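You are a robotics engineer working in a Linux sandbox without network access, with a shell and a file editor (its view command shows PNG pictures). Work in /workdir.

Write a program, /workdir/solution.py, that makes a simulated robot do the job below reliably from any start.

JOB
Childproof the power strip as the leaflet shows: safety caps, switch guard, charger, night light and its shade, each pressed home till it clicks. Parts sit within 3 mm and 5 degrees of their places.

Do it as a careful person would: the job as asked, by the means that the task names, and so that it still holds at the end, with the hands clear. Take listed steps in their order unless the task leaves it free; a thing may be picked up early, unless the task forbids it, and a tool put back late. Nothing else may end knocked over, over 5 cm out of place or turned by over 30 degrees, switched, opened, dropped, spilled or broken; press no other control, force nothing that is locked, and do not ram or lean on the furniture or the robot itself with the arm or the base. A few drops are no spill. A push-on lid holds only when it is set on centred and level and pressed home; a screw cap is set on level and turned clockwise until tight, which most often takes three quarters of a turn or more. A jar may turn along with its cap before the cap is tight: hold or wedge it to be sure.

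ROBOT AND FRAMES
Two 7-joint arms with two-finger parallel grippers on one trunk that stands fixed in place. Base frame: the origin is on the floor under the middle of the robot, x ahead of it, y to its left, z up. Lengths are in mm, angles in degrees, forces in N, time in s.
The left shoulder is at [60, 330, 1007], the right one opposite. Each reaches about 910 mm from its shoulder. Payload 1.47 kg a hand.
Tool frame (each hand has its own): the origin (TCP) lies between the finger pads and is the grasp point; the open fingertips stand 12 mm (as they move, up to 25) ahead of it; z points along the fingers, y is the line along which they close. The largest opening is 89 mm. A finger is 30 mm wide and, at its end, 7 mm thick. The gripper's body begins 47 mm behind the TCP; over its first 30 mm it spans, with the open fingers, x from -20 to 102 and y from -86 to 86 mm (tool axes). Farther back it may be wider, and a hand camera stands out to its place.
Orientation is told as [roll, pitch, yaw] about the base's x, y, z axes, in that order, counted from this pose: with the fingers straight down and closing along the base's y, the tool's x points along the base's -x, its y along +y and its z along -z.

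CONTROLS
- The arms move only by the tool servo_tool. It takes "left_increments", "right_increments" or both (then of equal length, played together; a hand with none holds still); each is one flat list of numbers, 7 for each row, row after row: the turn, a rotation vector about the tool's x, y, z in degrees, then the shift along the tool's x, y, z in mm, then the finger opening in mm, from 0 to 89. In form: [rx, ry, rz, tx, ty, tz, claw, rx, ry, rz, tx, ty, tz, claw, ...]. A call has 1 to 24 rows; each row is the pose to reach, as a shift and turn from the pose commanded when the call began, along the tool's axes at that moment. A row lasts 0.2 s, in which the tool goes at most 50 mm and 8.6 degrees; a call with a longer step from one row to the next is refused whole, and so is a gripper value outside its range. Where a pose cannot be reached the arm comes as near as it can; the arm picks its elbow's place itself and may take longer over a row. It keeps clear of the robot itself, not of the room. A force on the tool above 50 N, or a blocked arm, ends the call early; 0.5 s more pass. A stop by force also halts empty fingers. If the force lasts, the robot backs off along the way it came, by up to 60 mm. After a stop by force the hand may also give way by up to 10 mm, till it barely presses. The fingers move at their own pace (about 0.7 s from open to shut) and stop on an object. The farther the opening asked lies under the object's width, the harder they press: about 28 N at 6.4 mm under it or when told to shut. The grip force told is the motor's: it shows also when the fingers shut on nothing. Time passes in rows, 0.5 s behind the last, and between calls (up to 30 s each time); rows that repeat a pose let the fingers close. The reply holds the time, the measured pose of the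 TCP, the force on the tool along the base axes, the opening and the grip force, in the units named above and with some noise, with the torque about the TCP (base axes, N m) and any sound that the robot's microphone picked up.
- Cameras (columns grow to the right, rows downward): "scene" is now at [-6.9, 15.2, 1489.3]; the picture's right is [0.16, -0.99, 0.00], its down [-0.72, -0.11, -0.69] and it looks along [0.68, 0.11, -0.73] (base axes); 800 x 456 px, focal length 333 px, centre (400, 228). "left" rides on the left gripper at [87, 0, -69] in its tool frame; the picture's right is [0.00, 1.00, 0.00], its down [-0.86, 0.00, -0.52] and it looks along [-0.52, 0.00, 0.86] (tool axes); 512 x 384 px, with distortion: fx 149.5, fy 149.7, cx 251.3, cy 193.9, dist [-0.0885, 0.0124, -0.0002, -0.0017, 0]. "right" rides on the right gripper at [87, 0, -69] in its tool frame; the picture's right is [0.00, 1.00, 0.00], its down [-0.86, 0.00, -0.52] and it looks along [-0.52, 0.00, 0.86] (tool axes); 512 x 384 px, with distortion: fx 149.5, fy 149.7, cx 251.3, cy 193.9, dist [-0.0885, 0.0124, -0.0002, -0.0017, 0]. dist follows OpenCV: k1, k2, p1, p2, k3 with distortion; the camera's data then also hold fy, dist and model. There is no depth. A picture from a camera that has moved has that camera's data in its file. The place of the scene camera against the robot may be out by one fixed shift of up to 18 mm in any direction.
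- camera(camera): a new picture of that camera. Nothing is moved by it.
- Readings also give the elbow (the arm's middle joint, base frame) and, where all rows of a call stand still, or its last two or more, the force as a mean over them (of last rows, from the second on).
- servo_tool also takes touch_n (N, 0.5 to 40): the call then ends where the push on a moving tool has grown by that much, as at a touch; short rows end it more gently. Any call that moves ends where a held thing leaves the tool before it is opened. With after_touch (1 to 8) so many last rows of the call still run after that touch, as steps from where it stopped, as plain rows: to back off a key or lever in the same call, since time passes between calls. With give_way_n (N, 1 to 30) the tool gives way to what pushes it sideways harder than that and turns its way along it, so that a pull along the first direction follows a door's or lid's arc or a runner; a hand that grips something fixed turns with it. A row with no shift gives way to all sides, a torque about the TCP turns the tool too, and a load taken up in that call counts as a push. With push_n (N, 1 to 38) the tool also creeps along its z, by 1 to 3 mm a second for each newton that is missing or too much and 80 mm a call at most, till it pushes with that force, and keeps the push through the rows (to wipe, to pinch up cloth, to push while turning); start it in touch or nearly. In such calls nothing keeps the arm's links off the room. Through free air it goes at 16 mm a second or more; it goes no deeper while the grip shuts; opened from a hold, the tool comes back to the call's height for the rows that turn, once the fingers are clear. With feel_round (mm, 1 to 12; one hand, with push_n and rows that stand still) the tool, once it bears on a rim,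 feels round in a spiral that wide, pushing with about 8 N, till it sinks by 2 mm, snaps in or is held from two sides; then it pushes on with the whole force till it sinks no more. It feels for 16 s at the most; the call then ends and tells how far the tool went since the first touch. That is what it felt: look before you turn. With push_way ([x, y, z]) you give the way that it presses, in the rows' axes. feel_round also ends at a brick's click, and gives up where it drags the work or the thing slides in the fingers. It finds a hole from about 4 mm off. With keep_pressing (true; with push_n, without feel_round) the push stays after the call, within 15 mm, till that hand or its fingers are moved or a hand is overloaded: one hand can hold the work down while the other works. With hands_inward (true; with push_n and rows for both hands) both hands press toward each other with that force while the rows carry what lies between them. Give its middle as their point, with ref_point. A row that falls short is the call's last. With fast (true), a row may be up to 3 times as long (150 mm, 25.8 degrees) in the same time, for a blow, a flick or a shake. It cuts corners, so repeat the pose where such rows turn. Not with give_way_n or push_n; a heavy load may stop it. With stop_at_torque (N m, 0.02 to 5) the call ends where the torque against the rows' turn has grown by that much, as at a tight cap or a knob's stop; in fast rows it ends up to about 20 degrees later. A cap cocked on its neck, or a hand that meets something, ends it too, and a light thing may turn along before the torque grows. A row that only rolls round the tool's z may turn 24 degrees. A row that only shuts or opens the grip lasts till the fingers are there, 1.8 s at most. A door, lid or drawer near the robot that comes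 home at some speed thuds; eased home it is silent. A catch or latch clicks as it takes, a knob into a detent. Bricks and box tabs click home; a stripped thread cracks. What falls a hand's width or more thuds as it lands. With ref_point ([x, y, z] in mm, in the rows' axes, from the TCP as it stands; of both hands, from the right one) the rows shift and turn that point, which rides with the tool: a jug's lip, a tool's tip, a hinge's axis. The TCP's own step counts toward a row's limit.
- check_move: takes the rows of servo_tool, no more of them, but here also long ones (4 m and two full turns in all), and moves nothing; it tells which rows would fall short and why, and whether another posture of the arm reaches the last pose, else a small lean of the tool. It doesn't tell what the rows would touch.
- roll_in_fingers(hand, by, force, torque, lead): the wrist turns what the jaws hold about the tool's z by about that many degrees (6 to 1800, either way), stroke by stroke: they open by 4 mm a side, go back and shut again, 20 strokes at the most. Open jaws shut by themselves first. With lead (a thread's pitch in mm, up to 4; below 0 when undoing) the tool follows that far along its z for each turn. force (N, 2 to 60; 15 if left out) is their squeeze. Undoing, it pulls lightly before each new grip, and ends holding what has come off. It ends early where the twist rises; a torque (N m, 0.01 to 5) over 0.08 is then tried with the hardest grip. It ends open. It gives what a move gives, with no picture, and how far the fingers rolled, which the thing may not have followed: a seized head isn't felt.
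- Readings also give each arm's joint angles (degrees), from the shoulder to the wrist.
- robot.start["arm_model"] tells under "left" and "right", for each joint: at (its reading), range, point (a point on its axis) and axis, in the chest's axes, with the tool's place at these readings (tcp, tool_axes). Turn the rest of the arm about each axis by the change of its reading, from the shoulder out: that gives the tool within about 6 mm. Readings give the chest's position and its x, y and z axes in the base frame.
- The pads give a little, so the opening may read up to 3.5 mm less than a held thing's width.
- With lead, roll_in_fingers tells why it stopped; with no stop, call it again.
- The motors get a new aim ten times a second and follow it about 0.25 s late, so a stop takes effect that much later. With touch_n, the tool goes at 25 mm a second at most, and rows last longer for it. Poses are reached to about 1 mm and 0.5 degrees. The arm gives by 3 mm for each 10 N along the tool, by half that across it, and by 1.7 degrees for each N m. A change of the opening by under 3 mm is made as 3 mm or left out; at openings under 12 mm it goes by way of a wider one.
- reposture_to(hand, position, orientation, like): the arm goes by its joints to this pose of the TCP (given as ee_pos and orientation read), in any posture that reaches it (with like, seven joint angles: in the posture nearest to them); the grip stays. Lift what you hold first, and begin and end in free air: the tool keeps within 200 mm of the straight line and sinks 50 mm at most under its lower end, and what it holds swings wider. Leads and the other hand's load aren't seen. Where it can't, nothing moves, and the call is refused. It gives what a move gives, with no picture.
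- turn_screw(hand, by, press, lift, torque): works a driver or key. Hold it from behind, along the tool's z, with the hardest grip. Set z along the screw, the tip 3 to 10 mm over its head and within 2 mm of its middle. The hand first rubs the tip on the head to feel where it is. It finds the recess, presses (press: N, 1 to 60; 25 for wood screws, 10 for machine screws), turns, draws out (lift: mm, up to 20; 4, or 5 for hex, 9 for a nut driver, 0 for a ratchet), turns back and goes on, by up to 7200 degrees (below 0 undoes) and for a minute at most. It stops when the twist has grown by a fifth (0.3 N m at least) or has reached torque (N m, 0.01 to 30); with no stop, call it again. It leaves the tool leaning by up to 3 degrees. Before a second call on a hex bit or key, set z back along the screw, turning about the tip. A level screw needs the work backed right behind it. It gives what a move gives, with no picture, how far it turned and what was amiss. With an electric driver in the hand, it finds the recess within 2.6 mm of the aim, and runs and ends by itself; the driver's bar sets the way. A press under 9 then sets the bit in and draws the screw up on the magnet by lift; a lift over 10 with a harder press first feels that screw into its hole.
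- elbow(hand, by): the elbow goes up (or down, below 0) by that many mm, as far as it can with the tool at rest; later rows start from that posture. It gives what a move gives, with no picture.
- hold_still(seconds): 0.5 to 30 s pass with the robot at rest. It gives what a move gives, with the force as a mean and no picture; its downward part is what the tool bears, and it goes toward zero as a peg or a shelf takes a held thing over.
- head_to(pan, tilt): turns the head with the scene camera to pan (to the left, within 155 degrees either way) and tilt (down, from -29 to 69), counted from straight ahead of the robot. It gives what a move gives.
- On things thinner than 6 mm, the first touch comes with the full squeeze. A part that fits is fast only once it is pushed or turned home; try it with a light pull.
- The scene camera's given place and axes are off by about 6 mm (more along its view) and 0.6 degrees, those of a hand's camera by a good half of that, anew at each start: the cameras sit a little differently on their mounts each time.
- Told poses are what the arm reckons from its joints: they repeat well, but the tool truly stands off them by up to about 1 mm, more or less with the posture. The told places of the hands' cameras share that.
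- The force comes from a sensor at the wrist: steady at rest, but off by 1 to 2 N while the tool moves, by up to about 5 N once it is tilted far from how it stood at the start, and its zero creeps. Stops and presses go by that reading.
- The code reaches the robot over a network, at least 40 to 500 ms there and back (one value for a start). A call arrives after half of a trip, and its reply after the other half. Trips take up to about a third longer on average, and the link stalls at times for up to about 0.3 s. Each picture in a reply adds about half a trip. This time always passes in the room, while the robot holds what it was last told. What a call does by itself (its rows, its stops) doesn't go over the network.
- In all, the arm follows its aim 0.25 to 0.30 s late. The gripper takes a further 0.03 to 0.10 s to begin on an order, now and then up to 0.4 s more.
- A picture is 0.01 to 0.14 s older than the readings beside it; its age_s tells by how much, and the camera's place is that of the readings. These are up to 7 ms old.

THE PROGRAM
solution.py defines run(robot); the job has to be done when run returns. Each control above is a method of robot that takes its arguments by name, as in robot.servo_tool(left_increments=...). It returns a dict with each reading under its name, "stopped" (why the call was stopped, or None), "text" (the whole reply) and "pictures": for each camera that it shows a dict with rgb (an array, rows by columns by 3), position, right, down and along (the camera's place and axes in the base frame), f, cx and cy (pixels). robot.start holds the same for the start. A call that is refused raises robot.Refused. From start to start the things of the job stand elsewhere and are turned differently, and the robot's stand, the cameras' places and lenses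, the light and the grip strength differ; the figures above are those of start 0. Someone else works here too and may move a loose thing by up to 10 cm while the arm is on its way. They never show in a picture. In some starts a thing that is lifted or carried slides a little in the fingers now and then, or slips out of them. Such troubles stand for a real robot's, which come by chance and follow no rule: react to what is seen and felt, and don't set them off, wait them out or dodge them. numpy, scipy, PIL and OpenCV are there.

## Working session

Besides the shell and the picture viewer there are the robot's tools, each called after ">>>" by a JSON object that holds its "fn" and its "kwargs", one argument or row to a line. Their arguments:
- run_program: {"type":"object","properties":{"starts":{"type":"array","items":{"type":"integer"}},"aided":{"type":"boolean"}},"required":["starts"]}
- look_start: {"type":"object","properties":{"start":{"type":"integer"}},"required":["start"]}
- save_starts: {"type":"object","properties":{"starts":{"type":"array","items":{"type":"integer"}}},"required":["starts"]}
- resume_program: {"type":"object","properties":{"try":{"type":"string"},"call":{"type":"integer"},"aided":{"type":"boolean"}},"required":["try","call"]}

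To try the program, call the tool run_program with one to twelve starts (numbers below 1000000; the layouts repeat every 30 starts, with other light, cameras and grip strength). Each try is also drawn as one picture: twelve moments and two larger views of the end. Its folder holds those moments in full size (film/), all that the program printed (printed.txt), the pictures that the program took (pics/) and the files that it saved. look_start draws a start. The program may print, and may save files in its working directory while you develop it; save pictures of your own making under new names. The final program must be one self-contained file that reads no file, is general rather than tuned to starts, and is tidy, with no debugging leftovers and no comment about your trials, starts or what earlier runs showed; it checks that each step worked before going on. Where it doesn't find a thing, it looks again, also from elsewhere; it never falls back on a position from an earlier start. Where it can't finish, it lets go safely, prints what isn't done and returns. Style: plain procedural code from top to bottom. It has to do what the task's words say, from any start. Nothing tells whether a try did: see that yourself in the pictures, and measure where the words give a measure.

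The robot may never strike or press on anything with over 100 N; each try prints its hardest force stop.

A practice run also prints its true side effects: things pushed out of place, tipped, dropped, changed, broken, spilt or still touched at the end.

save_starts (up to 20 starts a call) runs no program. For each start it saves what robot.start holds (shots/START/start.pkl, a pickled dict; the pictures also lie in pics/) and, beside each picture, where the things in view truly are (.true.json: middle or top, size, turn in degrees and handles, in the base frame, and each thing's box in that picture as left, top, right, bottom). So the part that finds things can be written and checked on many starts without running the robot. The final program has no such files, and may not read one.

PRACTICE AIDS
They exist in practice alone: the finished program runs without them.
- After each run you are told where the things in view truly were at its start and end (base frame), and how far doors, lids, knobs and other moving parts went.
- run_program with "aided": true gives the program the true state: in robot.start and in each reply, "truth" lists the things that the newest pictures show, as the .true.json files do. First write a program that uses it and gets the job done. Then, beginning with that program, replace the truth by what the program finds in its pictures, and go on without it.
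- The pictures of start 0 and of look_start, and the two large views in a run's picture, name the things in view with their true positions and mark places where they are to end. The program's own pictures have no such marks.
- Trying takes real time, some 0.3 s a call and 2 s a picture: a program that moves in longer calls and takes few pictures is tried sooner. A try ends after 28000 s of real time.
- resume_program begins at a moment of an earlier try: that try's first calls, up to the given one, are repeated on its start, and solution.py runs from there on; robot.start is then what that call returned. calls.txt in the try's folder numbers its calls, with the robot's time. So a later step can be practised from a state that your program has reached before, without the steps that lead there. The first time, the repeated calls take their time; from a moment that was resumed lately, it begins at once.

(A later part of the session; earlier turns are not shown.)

View /workdir/pics/a.png

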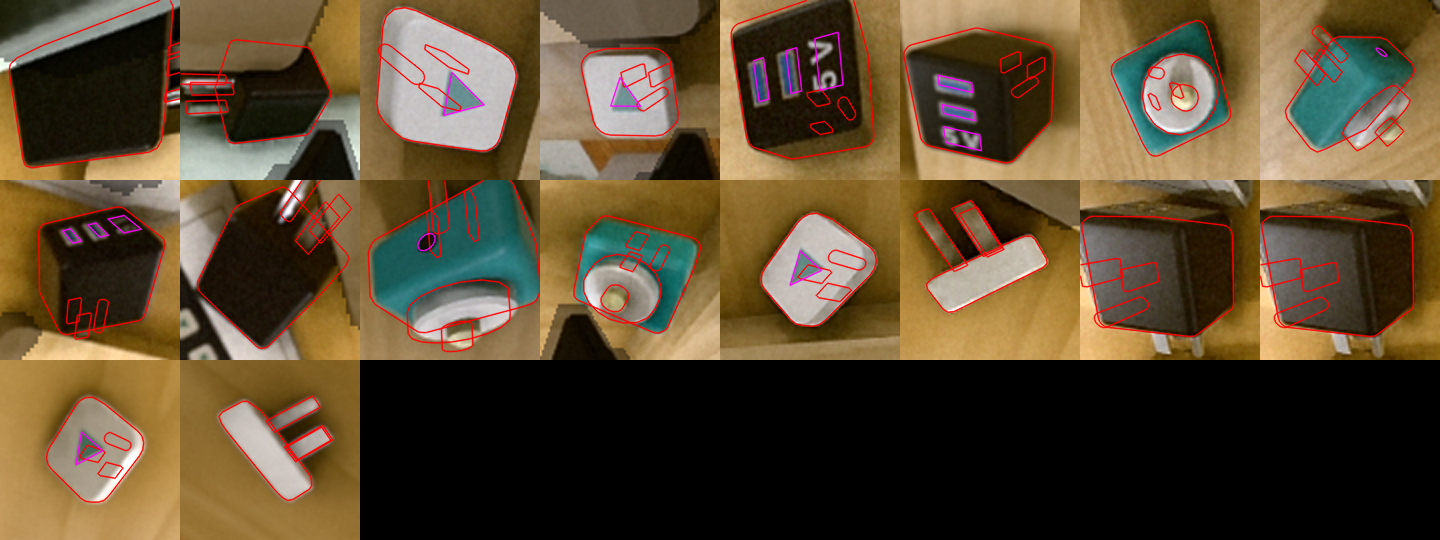

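```bash
cd /workdir/dev; wc -l src/*.py; cat src/00_head.py src/10_shapes.py src/20_vision.py
```

```text
   56 src/00_head.py
  105 src/10_shapes.py
  263 src/20_vision.py
  129 src/30_survey.py
  144 src/35_parts.py
  248 src/40_motion.py
  193 src/50_plan.py
  183 src/55_look.py
  139 src/60_actions.py
   61 src/70_run.py
 1521 total
"""Childproof the power strip: caps, switch guard, charger, night light, shade.

The hand cameras survey the table and are calibrated on the strip's outlets.
Each part is located by fitting its shape to pictures, stood upright in a
board's hole if it lies awkwardly, and then pressed home till it clicks.
Lengths are in mm and angles in degrees; poses are 4 x 4 matrices.
"""
import functools
import itertools

import cv2
import numpy as np
from scipy.spatial import ConvexHull
from scipy.spatial.transform import Rotation

HANDS = ("left", "right")
W = {}  # what is known of the robot and the table during a run


# ---------------------------------------------------------------- geometry

def turn(x=0.0, y=0.0, z=0.0):
    T = np.eye(4)
    T[:3, :3] = cv2.Rodrigues(np.radians(np.array([x, y, z], float)))[0]
    return T


def shift(x=0.0, y=0.0, z=0.0):
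    T = np.eye(4)
    T[:3, 3] = x, y, z
    return T


def nudge(v):
    return shift(*v[:3]) @ turn(*v[3:6])


def carry(T, points):
    return np.asarray(points, float) @ T[:3, :3].T + T[:3, 3]


def rotvec(T):
    return Rotation.from_matrix(T[:3, :3]).as_rotvec(degrees=True)


def tilt(T):
    return np.degrees(np.arccos(np.clip(T[2, 2], -1, 1)))


def ramp(value, zero, one):
    return np.clip((value - zero) / (one - zero), 0, 1)


inv, norm = np.linalg.inv, np.linalg.norm
DOWN = turn(y=180)  # the tool's pose at orientation [0, 0, 0]


# ------------------------------------------------------------------ shapes
# A shape is a list of convex patches: (material, points, normal). Only flat
# marks have a normal. A part's origin is the middle of its body's underside;
# z points away from the pins and y away from the earth pin.

def outline(w, d, r, z, x=0.0, y=0.0):
    a = np.radians(np.arange(4)[:, None] * 90 + np.linspace(0, 90, 5)).ravel()
    corners = np.repeat([[1, 1], [-1, 1], [-1, -1], [1, -1]], 5, 0) * [w / 2 - r, d / 2 - r]
    return np.c_[corners + r * np.c_[np.cos(a), np.sin(a)] + [x, y], np.full(20, float(z))]


def solid(material, w, d, r, z0, z1, edge=0.0, x=0.0, y=0.0):
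    rings = [(z0, 0), (z1, 0)]
    if edge:
        rings = [(z0, edge), (z0 + 0.3 * edge, 0.3 * edge), (z0 + edge, 0),
                 (z1 - edge, 0), (z1 - 0.3 * edge, 0.3 * edge), (z1, edge)]
    points = [outline(w - 2 * i, d - 2 * i, max(r - i, 0), z, x, y) for z, i in rings]
    return material, np.unique(np.vstack(points).round(3), axis=0), None


def mark(material, points, normal=(0, 0, 1)):
    return material, np.array(points, float), np.array(normal, float)


def pins(material):
    return [solid(material, 1.5, 6.3, 0, -16, 0, x=x, y=4) for x in (-6.35, 6.35)] + [
        solid(material, 4.8, 4.8, 2.4, -19.5, 0, y=-8)]


TIPPED = [(90, 0), (-90, 0), (0, 90), (0, -90)]
DOME = [(21.2, 0), (21.2, 14), (20.3, 19.5), (17.9, 24.8), (13.4, 29.2), (7, 32), (0.5, 33)]

# size: the body that is gripped. rests: turns about x and y in which the part
# can lie on a flat top. symmetry: the turn about z that leaves it unchanged.
PARTS = {
    "cap": dict(
        colour="white", size=(34, 36, 11), pins=19.5, symmetry=360,
        shape=[solid("white", 34, 36, 7, 0, 11, 2),
               mark("arrow", [(-6.5, -4, 11), (6.5, -4, 11), (0, 8, 11)])] + pins("white"),
        rests=[(-15, 0), (-55, 0), (67, 0), (0, 57), (0, -57), (180, 0)]),
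    "guard": dict(
        colour="orange", size=(30, 38, 18), pins=0, symmetry=180,
        shape=[solid("orange", 30, 38, 2.5, 0, 18, 2.3), mark("hollow", outline(23, 31, 0, 0), (0, 0, -1))],
        rests=[(0, 0), (180, 0)] + TIPPED),
    "charger": dict(
        colour="black", size=(38, 40, 42), pins=19.5, symmetry=360,
        shape=[solid("dark", 38, 40, 4, 0, 42, 3), mark("print", outline(14, 7, 0, 42, y=-11.5)),
               mark("port", outline(12, 3.5, 0, 42, y=10.5)), mark("port", outline(12, 3.5, 0, 42, y=-0.5))] + pins("pin"),
        rests=TIPPED + [(180, 0)]),
    "light": dict(
        colour="lamp", size=(42, 44, 24), pins=19.5, symmetry=360,
        shape=[solid("teal", 42, 44, 4.7, 0, 24, 4),
               mark("dot", carry(shift(0, -22, 12) @ turn(x=90), outline(5, 5, 2.5, 0)), (0, -1, 0)),
               solid("white", 30, 30, 15, 24, 32), solid("pin", 9, 9, 4.5, 32, 39)] + pins("pin"),
        rests=TIPPED + [(-46, 0), (58, 0), (0, 48), (0, -48), (135, 0), (-135, 0), (0, 135), (0, -135), (-15, 0)]),
    "shade": dict(
        colour="yellow", size=(42, 42, 18), pins=0, symmetry=1,
        shape=[("yellow", np.vstack([outline(2 * r, 2 * r, r, z) for r, z in DOME]), None),
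               mark("hollow", outline(31, 31, 15.5, 0), (0, 0, -1))],
        rests=[(0, 0), (90, 0), (135, 0), (180, 0)]),
}

# The strip's, boards' and bin's origins are the middle of their tops; the
# leaflet's is the middle of its lower edge.
STRIP_HEIGHT, BOARD_HEIGHT, BIN_HEIGHT = 46, 26, 75
OUTLETS = [(x, y) for y in (-34, 34) for x in (-30, 26, 82)]
SWITCH = (-85, 0)
HOLES = [(-75, 45), (-30, -45), (45, 45)]
STRIP = [solid("grey", 236, 140, 14, -STRIP_HEIGHT, 0)] + [
    mark("plate", outline(42, 42, 7, 0, x, y)) for x, y in OUTLETS] + [
    solid("grey", 22, 30, 0, 0, 10, x=SWITCH[0])]
BOARD = [solid("wood", 260, 200, 12, -BOARD_HEIGHT, 0), mark("board", outline(260, 200, 12, 0))] + [
    mark("hole", outline(26.5, 26.5, 13.25, 0, x, y)) for x, y in HOLES]
BIN = [solid("neutral", 210, 230, 30, -BIN_HEIGHT, 0)]
BIN_ROOM = [solid("neutral", 216, 236, 10, -BIN_HEIGHT, 6)]
LEAFLET = [solid("neutral", 190 - x, 430, 0, 0, min(12 + 1.9 * x, 265), x=93 + x / 2) for x in range(0, 141, 4)]
CAMERA = np.array([87.0, 0, -69])


def tip_reach(opening):
    """How far the fingertips stand ahead of the TCP."""
    return np.interp(opening, [0, 20, 30, 40, 50, 60, 70, 80, 89], [24.6, 25.3, 24.9, 24, 22.9, 21, 18.7, 15.5, 12.4])


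def gripper_boxes(opening):
    """The gripper as boxes in the tool frame: (x range, y range, z range)."""
    tip, y = tip_reach(opening), opening / 2
    knuckle = np.interp(opening, [0, 55, 89], [54, 76, 87])
    boxes = [((-22, 22), (-53, 53), (-80, -47)), ((-37, 37), (-53, 53), (-190, -80)),
             ((70, 103), (-14, 14), (-100, -58))]
    for side in (-1, 1):
        for half, inner, outer, back, front in ((15, y, y + 7, 20, 0), (15, y, y + 11, 40, 20),
                                                (15, y, y + 22, 54, 40), (12, y + 4, knuckle, 95, 54)):
            boxes.append(((-half, half), sorted((side * inner, side * outer)), (tip - back, tip - front)))
    return boxes


def middle(kind, T):
    return carry(T, (0, 0, PARTS[kind]["shape"][0][1][:, 2].max() / 2))


def lowest(kind, T):
    return min(carry(T, points)[:, 2].min() for _, points, _ in PARTS[kind]["shape"])


# ---------------------------------------------------------------- pictures

def make_view(name, picture, tool=None, opening=0.0):
    told = np.eye(4)
    told[:3] = np.array([picture[k] for k in ("right", "down", "along", "position")]).T
    told[:3, :3] = Rotation.from_matrix(told[:3, :3]).as_matrix()
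    view = dict(name=name, told=told, tool=tool, rgb=picture["rgb"].astype(np.float32),
                focal=np.array([picture["f"], picture.get("fy", picture["f"])]),
                centre=np.array([picture["cx"], picture["cy"]]), dist=picture.get("dist", np.zeros(5)))
    view["clear"] = np.ones(view["rgb"].shape[:2], np.uint8)
    if tool is not None:
        for box in gripper_boxes(opening):
            corners = carry(tool, list(itertools.product(*[np.linspace(a, b, 4) for a, b in box])))
            if box[0][0] < 0 and box[2][0] > -100:
                cv2.fillConvexPoly(view["clear"], cv2.convexHull(project(view, corners).astype(np.int32)), 0)
        view["clear"][300:] = 0
        view["clear"] = cv2.erode(view["clear"], np.ones((5, 5)))
    return view


def eye(view):
    return view["told"] @ W["mount"][view["name"]]


def project(view, points, camera=None):
    camera = eye(view) if camera is None else camera
    local = (points - camera[:3, 3]) @ camera[:3, :3]
    depth = np.maximum(local[..., 2], 0.2 * np.abs(local[..., :2]).max(-1) + 1e-3)
    x, y = local[..., 0] / depth, local[..., 1] / depth
    k1, k2, p1, p2, _ = view["dist"]
    r2 = x * x + y * y
    gain = 1 + k1 * r2 + k2 * r2 * r2
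    bent = np.stack([x * gain + 2 * p1 * x * y + p2 * (r2 + 2 * x * x),
                     y * gain + 2 * p2 * x * y + p1 * (r2 + 2 * y * y)], -1)
    return bent * view["focal"] + view["centre"]


def sample(image, pixels, mode=cv2.INTER_LINEAR):
    grid = np.ascontiguousarray(pixels if pixels.ndim == 3 else pixels[None], np.float32)
    values = cv2.remap(image, grid, None, mode)
    return values if pixels.ndim == 3 else values[0]


def table_points(step, z):
    """A grid over the work area; rows run along y and columns along x."""
    x, y = np.meshgrid(np.arange(AREA[0][0], AREA[0][1], step), np.arange(AREA[1][0], AREA[1][1], step))
    return np.stack([x, y, np.full(x.shape, float(z))], -1)


AREA = ((360, 1100), (-760, 760))


def wood_colour(view):
    pixels = project(view, table_points(10, W["table"])[16:-16, 10:54])
    rgb = sample(view["rgb"], pixels)[sample(view["clear"], pixels, cv2.INTER_NEAREST) > 0]
    r, g, b = rgb.T
    rgb = rgb[(r > 1.05 * g) & (g > 1.15 * b) & (g > 50)]
    return np.median(rgb, 0) if len(rgb) > 20 else np.array([140.0, 115, 70])


def colours(view):
    """For each material, how likely each pixel is to show it (0 to 1)."""
    if "maps" not in view:
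        smooth = cv2.GaussianBlur(view["rgb"], (0, 0), 0.7) / W["white"][view["name"]].astype(np.float32)
        r, g, b = np.log(smooth + 5).transpose(2, 0, 1)
        red, blue, light = r - g, b - g, g - np.float32(np.log(wood_colour(view)[1]))
        around = cv2.medianBlur((np.clip(g[::2, ::2], 0, 6) * 40).astype(np.uint8), 15) / np.float32(40)
        dip = cv2.resize(around, g.shape[::-1]) - g
        warm = red - np.interp(blue, [-1.2, -0.8, -0.5, -0.3, -0.1], [0.3, 0.27, 0.22, 0.165, 0.09])
        neutral = ramp((r - b) / np.interp(light, [-0.6, 0.1], [0.5, 0.19]), 1.35, 0.65) * ramp(red, -0.3, -0.15)
        black = ramp(light, -0.85, -1.25)
        maps = dict(
            white=neutral * ramp(light, -0.9, -0.5), neutral=neutral, black=black * ramp(r - b, 1.8, 1.3),
            teal=ramp(red, -0.1, -0.4), arrow=ramp(red, -0.02, -0.14), port=ramp(b - r, 0.05, 0.25),
            orange=ramp(warm, 0.08, 0.18) * ramp(red, 0.9, 0.75) * ramp(blue, -0.1, -0.25) * (1 - black),
            yellow=ramp(warm, -0.04, -0.09) * ramp(blue, -0.2, -0.35) * ramp(red, -0.02, 0.04) * ramp(light, -0.8, -0.4),
            plate=ramp(g - cv2.GaussianBlur(g, (0, 0), 10), -0.1, 0.1),
            print=cv2.dilate(ramp(cv2.morphologyEx(g, cv2.MORPH_TOPHAT, np.ones((7, 7))), 0.3, 0.7), np.ones((3, 3))),
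            dot=cv2.dilate(ramp(cv2.morphologyEx(g, cv2.MORPH_BLACKHAT, np.ones((9, 9))), 0.1, 0.3), np.ones((3, 3))),
            hole=ramp(light, -0.4, -0.9), hollow=ramp(dip, 0.1, 0.4))
        maps["black"] = np.maximum(maps["black"], neutral * ramp(light, -0.2, -0.5))
        maps["dark"] = np.maximum(0.75 * black, maps["black"])
        maps["print"] *= 1 - cv2.dilate(maps["port"], np.ones((5, 5)))
        maps["lamp"] = np.maximum(maps["teal"], maps["white"] * cv2.dilate(maps["teal"], np.ones((25, 25))))
        maps["metal"] = np.maximum.reduce([neutral, maps["black"], maps["teal"], maps["orange"], maps["yellow"]])
        maps["wood"] = 1 - maps["metal"]
        sharp = [abs(m - cv2.medianBlur((m.clip(0, 6) * 40).astype(np.uint8), 15) / np.float32(40)) for m in (g, r - b)]
        maps["pin"] = np.maximum(maps["metal"], ramp(np.maximum(*sharp), 0.08, 0.25))
        maps["pale"] = ramp(r - b - light, 1.0, 0.2) * maps["wood"]
        maps["spot"] = np.maximum(maps["metal"], maps["hole"])
        view["maps"] = {k: m.astype(np.float32) for k, m in maps.items()}
    return view["maps"]


def evidence(views, material, points):
    """The views' evidence for a material at a grid of points, from -1 to 1."""
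    total, weight = 0, 1e-4
    for view in views:
        pixels = project(view, points)
        seen = sample(view["clear"], pixels, cv2.INTER_NEAREST) * (200 / norm(points - eye(view)[:3, 3], axis=2)) ** 3
        if "level" in view:
            seen *= sample(view["level"], pixels / 2, cv2.INTER_NEAREST) <= np.maximum(points[..., 2], W["table"])
        total = total + seen * (2 * sample(colours(view)[material], pixels) - 1)
        weight = weight + seen
    return (total / weight).astype(np.float32)


def plan_view(views, material, z, step):
    return evidence(views, material, table_points(step, z))


# ----------------------------------------------------------- shape fitting

def paint(view, things, corner, size):
    """Which patch shows at each pixel of a window. Things are (shape, pose), far ones first."""
    camera = eye(view)
    ids, drawn = np.zeros(size[::-1], np.uint8), [None]
    for number, (shape, T) in enumerate(things):
        spot = (camera[:3, 3] - T[:3, 3]) @ T[:3, :3]
        order, gap = [], 0
        for index, (_, points, normal) in enumerate(shape):
            if normal is None:
                gap = max(points[:, 2].min() - spot[2], spot[2] - points[:, 2].max())
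            if normal is None or normal @ (spot - points[0]) > 0.15 * norm(spot - points[0]):
                order.append((-gap, index))
        for _, index in sorted(order):
            material, points, normal = shape[index]
            pixels = project(view, carry(T, points), camera)
            hull = cv2.convexHull(pixels.astype(np.float32), returnPoints=False)[:, 0]
            inset = pixels[hull] - 0.5 * np.sign(pixels[hull] - pixels[hull].mean(0)) - corner
            cv2.fillConvexPoly(ids, (inset * 16).round().astype(np.int32), len(drawn), shift=4)
            drawn.append((number, material, points[hull], pixels[hull], index))
    return ids, drawn


def window(view, shape, T, margin):
    pixels = project(view, carry(T, np.vstack([points for _, points, _ in shape])))
    limit = np.array(view["clear"].shape[::-1])
    low = np.clip(pixels.min(0) - margin, 0, limit - 2).astype(int)
    high = np.clip(pixels.max(0) + margin, low + 2, limit).astype(int)
    return low, high - low


def find_edges(view, shape, T, reach, in_front=()):
    """Points on the shape's visible outlines, their normals and the pixels where the picture has them."""
    corner, size = window(view, shape, T, 6)
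    ids, drawn = paint(view, [(shape, T), *in_front], corner, size)
    maps, steps = colours(view), np.arange(-reach - 2.5, reach + 2.6, 0.5)
    materials = np.array([""] + [d[1] if d[0] == 0 else "other" for d in drawn[1:]])
    found, expected = [(np.zeros((0, 3)), np.zeros((0, 2)), np.zeros((0, 2)))], 0
    for number, material, corners, hull, _ in drawn[1:]:
        if number or material in ("wood", "grey", "pin", "print", "port", "dot", "hollow"):
            continue
        sides = np.roll(hull, -1, 0) - hull
        length = np.r_[0, np.cumsum(norm(sides, axis=1))]
        if not 12 < length[-1] < 3000:
            continue
        along = np.arange(0.5, length[-1], max(2, length[-1] / 70))
        k = np.searchsorted(length, along) - 1
        ways = (np.roll(corners, -1, 0) - corners)[k]
        points = corners[k] + ways * ((along - length[k]) / (length[k + 1] - length[k]))[:, None]
        pixels = project(view, carry(T, points))
        way = project(view, carry(T, points + 0.01 * ways)) - pixels
        normals = np.c_[way[:, 1], -way[:, 0]] / (norm(way, axis=1)[:, None] + 1e-9)
        inner, outer = (materials[sample(ids, pixels + s * normals - corner, cv2.INTER_NEAREST)] for s in (-1.5, 2))
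        usable = (inner == material) & (outer != material) & (outer != "other")
        usable &= sample(view["clear"], pixels + 2 * normals, cv2.INTER_NEAREST) > 0
        if not usable.any():
            continue
        points, pixels, normals = points[usable], pixels[usable], normals[usable]
        lines = pixels[:, None] + steps[:, None] * normals[:, None]
        profile = cv2.blur(sample(view["rgb"], lines, cv2.INTER_CUBIC), (2, 1))
        linear = np.abs(profile) ** 2.2 / (2.2 * profile.mean((1, 2), keepdims=True).clip(1) ** 1.2)
        slope = norm(linear[:, 7:-4] - linear[:, 4:-7], axis=2)
        fits = np.exp(-0.5 * (steps[5:-6] / reach) ** 2) * np.ones_like(slope)
        if material != "board":
            inside = sample(maps[material], lines)
            fits *= np.maximum(inside[:, 1:-10] - inside[:, 10:-1], 0) + 0.02
        peaks = (slope[:, 1:-1] >= slope[:, :-2]) & (slope[:, 1:-1] >= slope[:, 2:])
        merit = peaks * np.sqrt(slope[:, 1:-1]) * fits[:, 1:-1]
        row, k = np.arange(len(points)), merit.argmax(1) + 1
        a, b, c = slope[row, k - 1], slope[row, k], slope[row, k + 1]
        offset = steps[5 + k] + 0.25 * (a - c) / np.minimum(a - 2 * b + c, -1e-6)
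        good = (merit.max(1) > 0.5) & (b > 9)
        found.append((points[good], normals[good], (pixels + offset[:, None] * normals)[good]))
        expected += len(points)
    return [np.vstack(column) for column in zip(*found)] + [expected]


def edge_errors(view, edges, T, camera=None):
    points, normals, pixels, _ = edges
    return ((project(view, carry(T, points), camera) - pixels) * normals).sum(1)


def settle(errors, start, give, scale):
    """Robust least squares; each value may leave zero by about its give."""
    values, free = np.array(start, float), np.flatnonzero(give)
    for _ in range(3):
        now = errors(values)
        slopes = np.array([(errors(values + 0.01 * np.eye(len(values))[i]) - now) / 0.01 for i in free]).T
        weights = 1 / (1 + (now / scale) ** 2)
        spring = 1 / np.asarray(give, float)[free] ** 2
        values[free] -= np.linalg.solve(slopes.T * weights @ slopes + np.diag(spring),
                                        slopes.T * weights @ now + spring * values[free])
    return values


def fit(views, shape, T, give, axes=None, reaches=(6, 3, 2), in_front=()):
    """Move a pose onto the pictures' edges. Returns it and the share of its outline that was found.

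    give limits the shifts and turns along the given axes (the base's if none are given).
    """
    pivot = np.eye(4) if axes is None else axes.copy()
    pivot[:3, 3] = carry(T, shape[0][1].mean(0))
    local, values = inv(pivot) @ T, np.zeros(6)
    for reach in reaches:
        edges = [find_edges(view, shape, pivot @ nudge(values) @ local, reach, in_front) for view in views]

        def errors(v):
            return np.concatenate([edge_errors(view, e, pivot @ nudge(v) @ local) for view, e in zip(views, edges)])
        values = settle(errors, values, give, reach / 4)
    return pivot @ nudge(values) @ local, (np.abs(errors(values)) < 1).sum() / max(sum(e[3] for e in edges), 20)


MARK_WEIGHT = dict(arrow=4, dot=8, print=2, hollow=0.5)


def shown(kind, T):
    """A part's shape, without the pins if they are sunk in a hole."""
    sunk = PARTS[kind]["pins"] and tilt(T) < 8 and T[2, 3] < height_at(W["ground"], T[:3, 3]) + 5
    return PARTS[kind]["shape"][:-3] if sunk else PARTS[kind]["shape"]


def likeness(views, kind, T):
    """How well the colours bear out a part's pose.

    Returns a sum over its pixels, the share of its body that agrees (-1 to 1)
    and the evidence of its marks and pins alone in square mm.
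    """
    shape, body, marks, keying, area = shown(kind, T), 0.0, 0.0, 0.0, 1e-6
    for view in views:
        (x, y), (w, h) = window(view, shape, T, 3)
        ids, drawn = paint(view, [(shape, T)], (x, y), (w, h))
        clear = view["clear"][y:y + h, x:x + w] > 0
        votes = {material: image[y:y + h, x:x + w] for material, image in colours(view).items()}
        pixel_area, prongs = (norm(eye(view)[:3, 3] - T[:3, 3]) / view["focal"][0]) ** 2, np.zeros_like(clear)
        for number, (*_, index) in enumerate(drawn[1:], 1):
            (material, points, normal), covered = shape[index], (ids == number) & clear
            if points[:, 2].min() < 0:
                prongs, material = prongs | covered, "pin"
            elif normal is not None:
                own = MARK_WEIGHT.get(material, 1) * (2 * votes[material][covered] - 1).sum()
                marks, keying, material = marks + own, keying + own * pixel_area, "metal"
            body += (2 * votes[material][covered] - 1).sum()
            area += covered.sum()
        if prongs.any():
            beside = clear & (cv2.dilate(paint(view, [(shape[:1], T)], (x, y), (w, h))[0], np.ones((3, 3))) == 0)
            between = beside & ~prongs & (cv2.dilate(np.uint8(prongs), np.ones((5, 5))) > 0)
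            if between.any():
                keying += (votes["pin"][prongs & beside] - votes["pin"][between].mean() - 0.15).sum() * 2 * pixel_area
    return body + marks, body / area, keying
```

```bash
cd /workdir/dev; cat src/30_survey.py src/35_parts.py
```

```text
# ------------------------------------------------------ the table's layout

def match(layers, z, step, angles, allowed=None):
    """The best place on the level z for a flat pattern.

    Layers are (plan view, patches); patches are (outline, weight), later ones on top.
    """
    half = int(max(np.abs(points[:, :2]).max() for _, patches in layers for points, _ in patches) * 1.42 / step)
    best = (-np.inf, None)
    for angle in angles:
        score = 0
        for plan, patches in layers:
            kernel = np.zeros((2 * half + 1, 2 * half + 1), np.float32)
            for points, weight in patches:
                corners = carry(turn(z=angle), points)[:, :2] / step + half
                cv2.fillConvexPoly(kernel, (corners * 16).astype(np.int32), weight, shift=4)
            score = score + cv2.filter2D(plan, -1, kernel / np.abs(kernel).sum(), borderType=cv2.BORDER_CONSTANT)
        score = np.where(True if allowed is None else allowed, score / len(layers), -1)
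        row, column = np.unravel_index(score.argmax(), score.shape)
        if score.max() > best[0]:
            best = score.max(), shift(AREA[0][0] + column * step, AREA[1][0] + row * step, z) @ turn(z=angle)
    return best


def find_strip(views):
    z = W["table"] + STRIP_HEIGHT
    plates = [(outline(176, 130, 0, 0, x=26), -1)] + [(points, 1) for _, points, _ in STRIP[1:7]]
    body = [(outline(276, 180, 30, 0), 1), (outline(236, 140, 14, 0), -0.5)]
    return match([(plan_view(views, "plate", z, 4), plates), (plan_view(views, "wood", z, 4), body)],
                 z, 4, range(0, 360, 5))


def balance(name, views):
    """Take a camera's white from the outlets' plates."""
    spots = carry(W["strip"], [(x + a, y + b, 0) for x, y in OUTLETS for a in (-14, 14) for b in (-12, 0, 12)])
    tints = []
    for view in views:
        pixels = project(view, spots)
        rgb = sample(view["rgb"], pixels)[sample(view["clear"], pixels, cv2.INTER_NEAREST) > 0]
        tints += list(rgb / (rgb[:, 1:2] + 1e-3))
        view.pop("maps", None)
    W["white"][name] = np.median(tints, 0)


def calibrate(views):
    """Find the strip's pose and how the cameras really sit from the outlets' edges."""
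    names = sorted({view["name"] for view in views})
    strip, values = W["strip"], np.zeros(6 + 6 * len(names))
    give = [20, 20, 1, 0, 0, 10] + [4, 4, 4, 0.5, 0.5, 0.5] * len(names)

    def unpack(v):
        W["strip"] = strip @ nudge(v)
        for index, name in enumerate(names, 1):
            W["mount"][name] = nudge(v[6 * index:])

    def errors(v):
        unpack(v)
        return np.concatenate([edge_errors(view, e, W["strip"]) for view, e in zip(views, edges)])

    edges = []
    for view in views:
        alone = fit([view], STRIP, strip, (8, 8, 8, 0, 0, 4), reaches=(7, 4, 2))[0]
        edges.append(find_edges(view, STRIP, alone, 2))
    for scale in (5, 1, 0.4):
        values = settle(errors, values, give, scale)
    return (np.abs(errors(values)) < 0.7).mean()


def find_boards(views):
    z, boards = W["table"] + BOARD_HEIGHT, []
    rim = [(outline(292, 232, 28, 0), -1), (outline(260, 200, 12, 0), 1), (outline(228, 168, 0, 0), 0)]
    holes = [(outline(240, 180, 0, 0), -0.03)] + [(outline(22, 22, 11, 0, x, y), 1) for x, y in HOLES]
    layers = [(plan_view(views, "pale", z, 4), rim), (plan_view(views, "spot", z, 4), holes)]
    places = table_points(4, z)
    for _ in range(2):
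        allowed = np.all([norm(places - T[:3, 3], axis=2) > 165 for T in boards + [W["strip"]]], 0)
        score, T = match(layers, z, 4, range(0, 360, 3), allowed)
        near = sorted(views, key=lambda view: norm(eye(view)[:3, 3] - T[:3, 3]))[:5]
        if score > 0.3:
            boards.append(fit(near, BOARD, T, (8, 8, 0, 0, 0, 3), reaches=(4, 2, 2))[0])
    return boards


def find_bin(views):
    z = W["table"] + BIN_HEIGHT
    inside = [(outline(260, 280, 50, 0), -1), (outline(210, 230, 30, 0), 0.5)]
    rim = [(outline(210, 230, 30, 0), 1), (outline(180, 200, 15, 0), 0), (outline(110, 130, 0, 0), -0.7)]
    score, T = match([(plan_view(views, "metal", z, 5), inside), (plan_view(views, "neutral", z, 5), rim)],
                     z, 5, range(0, 180, 5))
    near = sorted(views, key=lambda view: norm(eye(view)[:3, 3] - T[:3, 3]))[:4]
    fits = [fit(near, BIN, T @ turn(z=a), (20, 20, 0, 0, 0, 8), reaches=(12, 8, 4, 2)) for a in (0, 90)]
    return dict(bin=(BIN_ROOM, max(fits, key=lambda found: found[1])[0])) if score > 0.3 else {}


def find_leaflet(views):
    foot = [(outline(50, 480, 0, 0), -1), (outline(25, 420, 0, 0, x=12.5), 1)]
    score, T = match([(plan_view(views, "neutral", W["table"] + 2, 5), foot)], W["table"], 5, range(-60, 61, 2))
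    return dict(leaflet=(LEAFLET, T)) if score > 0.5 else {}


def find_top(views):
    """Where there is table, as a map like the relief."""
    wood = np.uint8(plan_view(views, "wood", W["table"], 2) > 0.5)
    _, pieces, sizes, _ = cv2.connectedComponentsWithStats(cv2.morphologyEx(wood, cv2.MORPH_OPEN, np.ones((17, 17))))
    hull = cv2.convexHull(cv2.findNonZero(np.uint8((pieces > 0) & (sizes[pieces, 4] > 5000))))
    return cv2.fillConvexPoly(np.zeros_like(wood), hull, 1)


def cells(points):
    return (points[..., :2] - [AREA[0][0], AREA[1][0]]) / 2


def relief(parts=()):
    """A height map of the table with its furniture and the given parts."""
    heights = np.full(table_points(2, 0).shape[:2], W["table"], np.float32)
    things = [(STRIP, W["strip"])] * (W["strip"] is not None) + [(BOARD, T) for T in W["boards"]]
    things += W["others"].values()
    things += [(PARTS[part["kind"]]["shape"], part["pose"]) for part in parts]
    patches = [carry(T, points) for shape, T in things for _, points, normal in shape if normal is None]
    for points in sorted(patches, key=lambda points: points[:, 2].max()):
        hull = cv2.convexHull((cells(points) * 16).astype(np.int32))
        cv2.fillConvexPoly(heights, hull, float(points[:, 2].max()), shift=4)
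    return heights


def height_at(heights, points):
    column, row = np.moveaxis(cells(np.asarray(points)).round().astype(int), -1, 0)
    return heights[np.clip(row, 0, len(heights) - 1), np.clip(column, 0, heights.shape[1] - 1)]

# ----------------------------------------------------------- finding parts

def patch_of_table(centre, half, step, z):
    x, y = np.meshgrid(*[np.arange(c - half, c + half + 0.1, step) for c in centre[:2]])
    return np.stack([x, y, np.full(x.shape, float(z))], -1)


def backdrop(view):
    """For each pixel, the point of the table or its furniture that would show there."""
    if "backdrop" not in view:
        camera, (fx, fy), (cx, cy) = eye(view), view["focal"], view["centre"]
        pixels = np.dstack(np.meshgrid(np.arange(0.5, 512, 2), np.arange(0.5, 384, 2)))
        flat = cv2.undistortPoints(pixels.reshape(-1, 1, 2), np.array([[fx, 0, cx], [0, fy, cy], [0, 0, 1]]),
                                   np.array(view["dist"], float)).reshape(pixels.shape)
        rays = np.dstack([flat, np.ones(flat.shape[:2])]) @ camera[:3, :3].T
        rays /= np.maximum(-rays[..., 2:], 0.05)
        hits = camera[:3, 3] + rays * (camera[2, 3] - W["table"])
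        for z in W["table"] + np.array([13, BOARD_HEIGHT, 36, STRIP_HEIGHT, 60, BIN_HEIGHT, 110, 150, 190]):
            points = camera[:3, 3] + rays * max(camera[2, 3] - z, 0)
            hits = np.where(height_at(W["ground"], points)[..., None] > z - 0.5, points, hits)
        view["backdrop"] = hits
    return view["backdrop"]


def focus(view, point=None):
    """A view in which look-alikes don't count, without the pixels where something hides the point."""
    def full_size(mask):
        return cv2.dilate(cv2.resize(mask.astype(np.uint8), (512, 384), interpolation=cv2.INTER_NEAREST), np.ones((3, 3)))

    hits, maps, clear = backdrop(view), dict(colours(view)), view["clear"]
    rise = height_at(W["ground"], hits) - W["table"]
    local = carry(inv(W["strip"]), hits)
    strip = (abs(local[..., 0]) < 120) & (abs(local[..., 1]) < 72)
    foreign = ~strip & (rise > 1) & (abs(rise - BOARD_HEIGHT) > 0.5) | (height_at(W["top"], hits) == 0)
    if point is not None:
        level, towards = height_at(W["ground"], point), (eye(view)[:3, 3] - point)[:2]
        in_front = (hits[..., 2] > level + 5) & ((hits - point)[..., :2] @ towards > 10 * norm(towards))
        clear = clear & ~full_size(in_front)
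    for materials, mask in ((("white", "black", "dark", "pin"), foreign | strip), (("orange", "yellow", "lamp"), foreign)):
        ceiling = 1 - np.float32(0.5) * full_size(mask)
        maps.update({material: np.minimum(maps[material], ceiling) for material in materials})
    return dict(view, maps=maps, clear=clear, level=(hits[..., 2] - 1).astype(np.float32))


def resting(kind, rest, yaw, spot, level):
    """The pose of a part whose middle is over a spot and which lies on a level."""
    T = turn(z=yaw) @ turn(*rest)
    return shift(*(spot[:2] - middle(kind, T)[:2]), level - lowest(kind, T)) @ T


def guesses(views, kind, point):
    """Poses in which a part might rest about a point, each moved onto the part's colour."""
    part, found = PARTS[kind], []
    levels = np.unique(height_at(W["ground"], patch_of_table(point, 12, 12, 0)))
    options = [(rest, level) for rest in part["rests"] for level in levels[levels < W["table"] + 50]]
    if part["pins"]:
        options += [((0, 0), z - part["pins"]) for z in levels if W["table"] < z < W["table"] + 50]
    for rest, level in options:
        z = middle(kind, resting(kind, rest, 0, point, level))[2]
        spots = patch_of_table(point, 60, 2, z)
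        votes = cv2.GaussianBlur(evidence(views, part["colour"], spots), (0, 0), 5)[15:-15, 15:-15]
        spot = spots[15:-15, 15:-15].reshape(-1, 3)[votes.argmax()]
        found += [resting(kind, rest, yaw, spot, level)
                  for yaw in range(0, part["symmetry"] if rest[0] % 180 == rest[1] == 0 else 360, 15)]
    return found


def apart(kind, A, B):
    """How far two poses of a part are turned from each other, in degrees."""
    if kind == "shade":
        return tilt(inv(A) @ B)
    return min(norm(rotvec(inv(A) @ B @ turn(z=a))) for a in range(0, 360, PARTS[kind]["symmetry"]))


def spun(kind, T, angle, poses):
    """A pose spun about the part's own axis, and eased into a resting pose if one is like it."""
    centre = middle(kind, T)
    T = T @ turn(z=angle)
    rest = min(poses, key=lambda P: apart(kind, P, T) + 4 * abs(middle(kind, P)[2] - centre[2]))
    return shift(*(centre - middle(kind, rest))[:2]) @ rest if apart(kind, rest, T) < 20 else T


def recognise(views, kind, poses):
    """The best of these poses once fitted: (pose, quality up to 1, the lead of its marks over its rivals')."""
    def refine(T, leaning=False):
        T, share = fit(views, shown(kind, T), T, (8, 8, 8, 12, 12, 10) if leaning else (8, 8, 0.5, 0, 0, 10))
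        total, fraction, keying = likeness(views, kind, T)
        return dict(pose=T, share=share, fraction=fraction, leaning=leaning, keying=keying + 200 * share,
                    score=total + 0.2 * abs(total) * (share - 1))

    def ranked(fits):
        return sorted(fits, key=lambda found: -found["score"])

    chosen = []
    for T in sorted(poses, key=lambda T: -likeness(views, kind, T)[0]):
        if len(chosen) < 14 and all(apart(kind, T, other) > 25 or abs(T[2, 3] - other[2, 3]) > 8 for other in chosen):
            chosen.append(T)
    fits = ranked(refine(T) for T in chosen)
    if fits[0]["share"] < 0.8:
        leaning = ranked(refine(found["pose"], True) for found in fits[:5])
        if leaning[0]["share"] > fits[0]["share"] + 0.15:
            fits = ranked(leaning + fits)
    best = fits[0]
    if PARTS[kind]["pins"]:
        fits += [refine(best["pose"] @ turn(z=a) if best["leaning"] else spun(kind, best["pose"], a, poses), best["leaning"])
                 for a in (90, 180, 270)]
    fits = [found for found in fits if found["fraction"] > best["fraction"] - 0.15 and found["share"] > best["share"] - 0.3]
    keyed = max(fits, key=lambda found: found["keying"])
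    alike = [found for found in fits if apart(kind, keyed["pose"], found["pose"]) < 45]
    rivals = [found["keying"] for found in fits if apart(kind, keyed["pose"], found["pose"]) >= 45]
    best = ranked(alike)[0]
    return best["pose"], min(best["share"], best["fraction"]), keyed["keying"] - max(rivals, default=-np.inf)


def nearest(views, point, count):
    """The views nearest to a point that show it."""
    seeing = [view for view in views if sample(view["clear"], project(view, point[None]), cv2.INTER_NEAREST)[0]]
    return sorted(seeing, key=lambda view: norm(eye(view)[:3, 3] - point))[:count]


def find_parts(views, kind, count, allowed=True):
    """The likeliest parts of a kind that these views show and that aren't known yet."""
    points, votes, wide = table_points(4, 0), -1, [focus(view) for view in views]
    ground = height_at(W["ground"], points)
    for rise in (6, 19):
        points[..., 2] = ground + rise
        votes = np.maximum(votes, cv2.GaussianBlur(evidence(wide, PARTS[kind]["colour"], points), (0, 0), 2))
    votes[(ground > W["table"] + 60) | (height_at(W["top"], points) == 0) | ~np.array(allowed)] = -1
    for part in W["parts"]:
        votes[norm((points - middle(part["kind"], part["pose"]))[..., :2], axis=2) < 28] = -1
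    found = []
    while len(found) < count + 2 and votes.max() > 0.05:
        point, vote = points.reshape(-1, 3)[votes.argmax()], votes.max()
        votes[norm((points - point)[..., :2], axis=2) < 32] = -1
        near = [focus(view, point) for view in nearest(views, point, 4)]
        if near:
            T, quality, _ = recognise(near, kind, guesses(near, kind, point))
            found.append(dict(kind=kind, pose=T, quality=quality + vote / 2, seat=None, failed=[], rounds=0))
    parts = []
    for part in sorted(found, key=lambda part: -part["quality"]):
        if part["quality"] > 0.25 and all(norm(part["pose"][:3, 3] - p["pose"][:3, 3]) > 25 for p in parts + W["parts"]):
            parts.append(part)
    return parts[:count]
```

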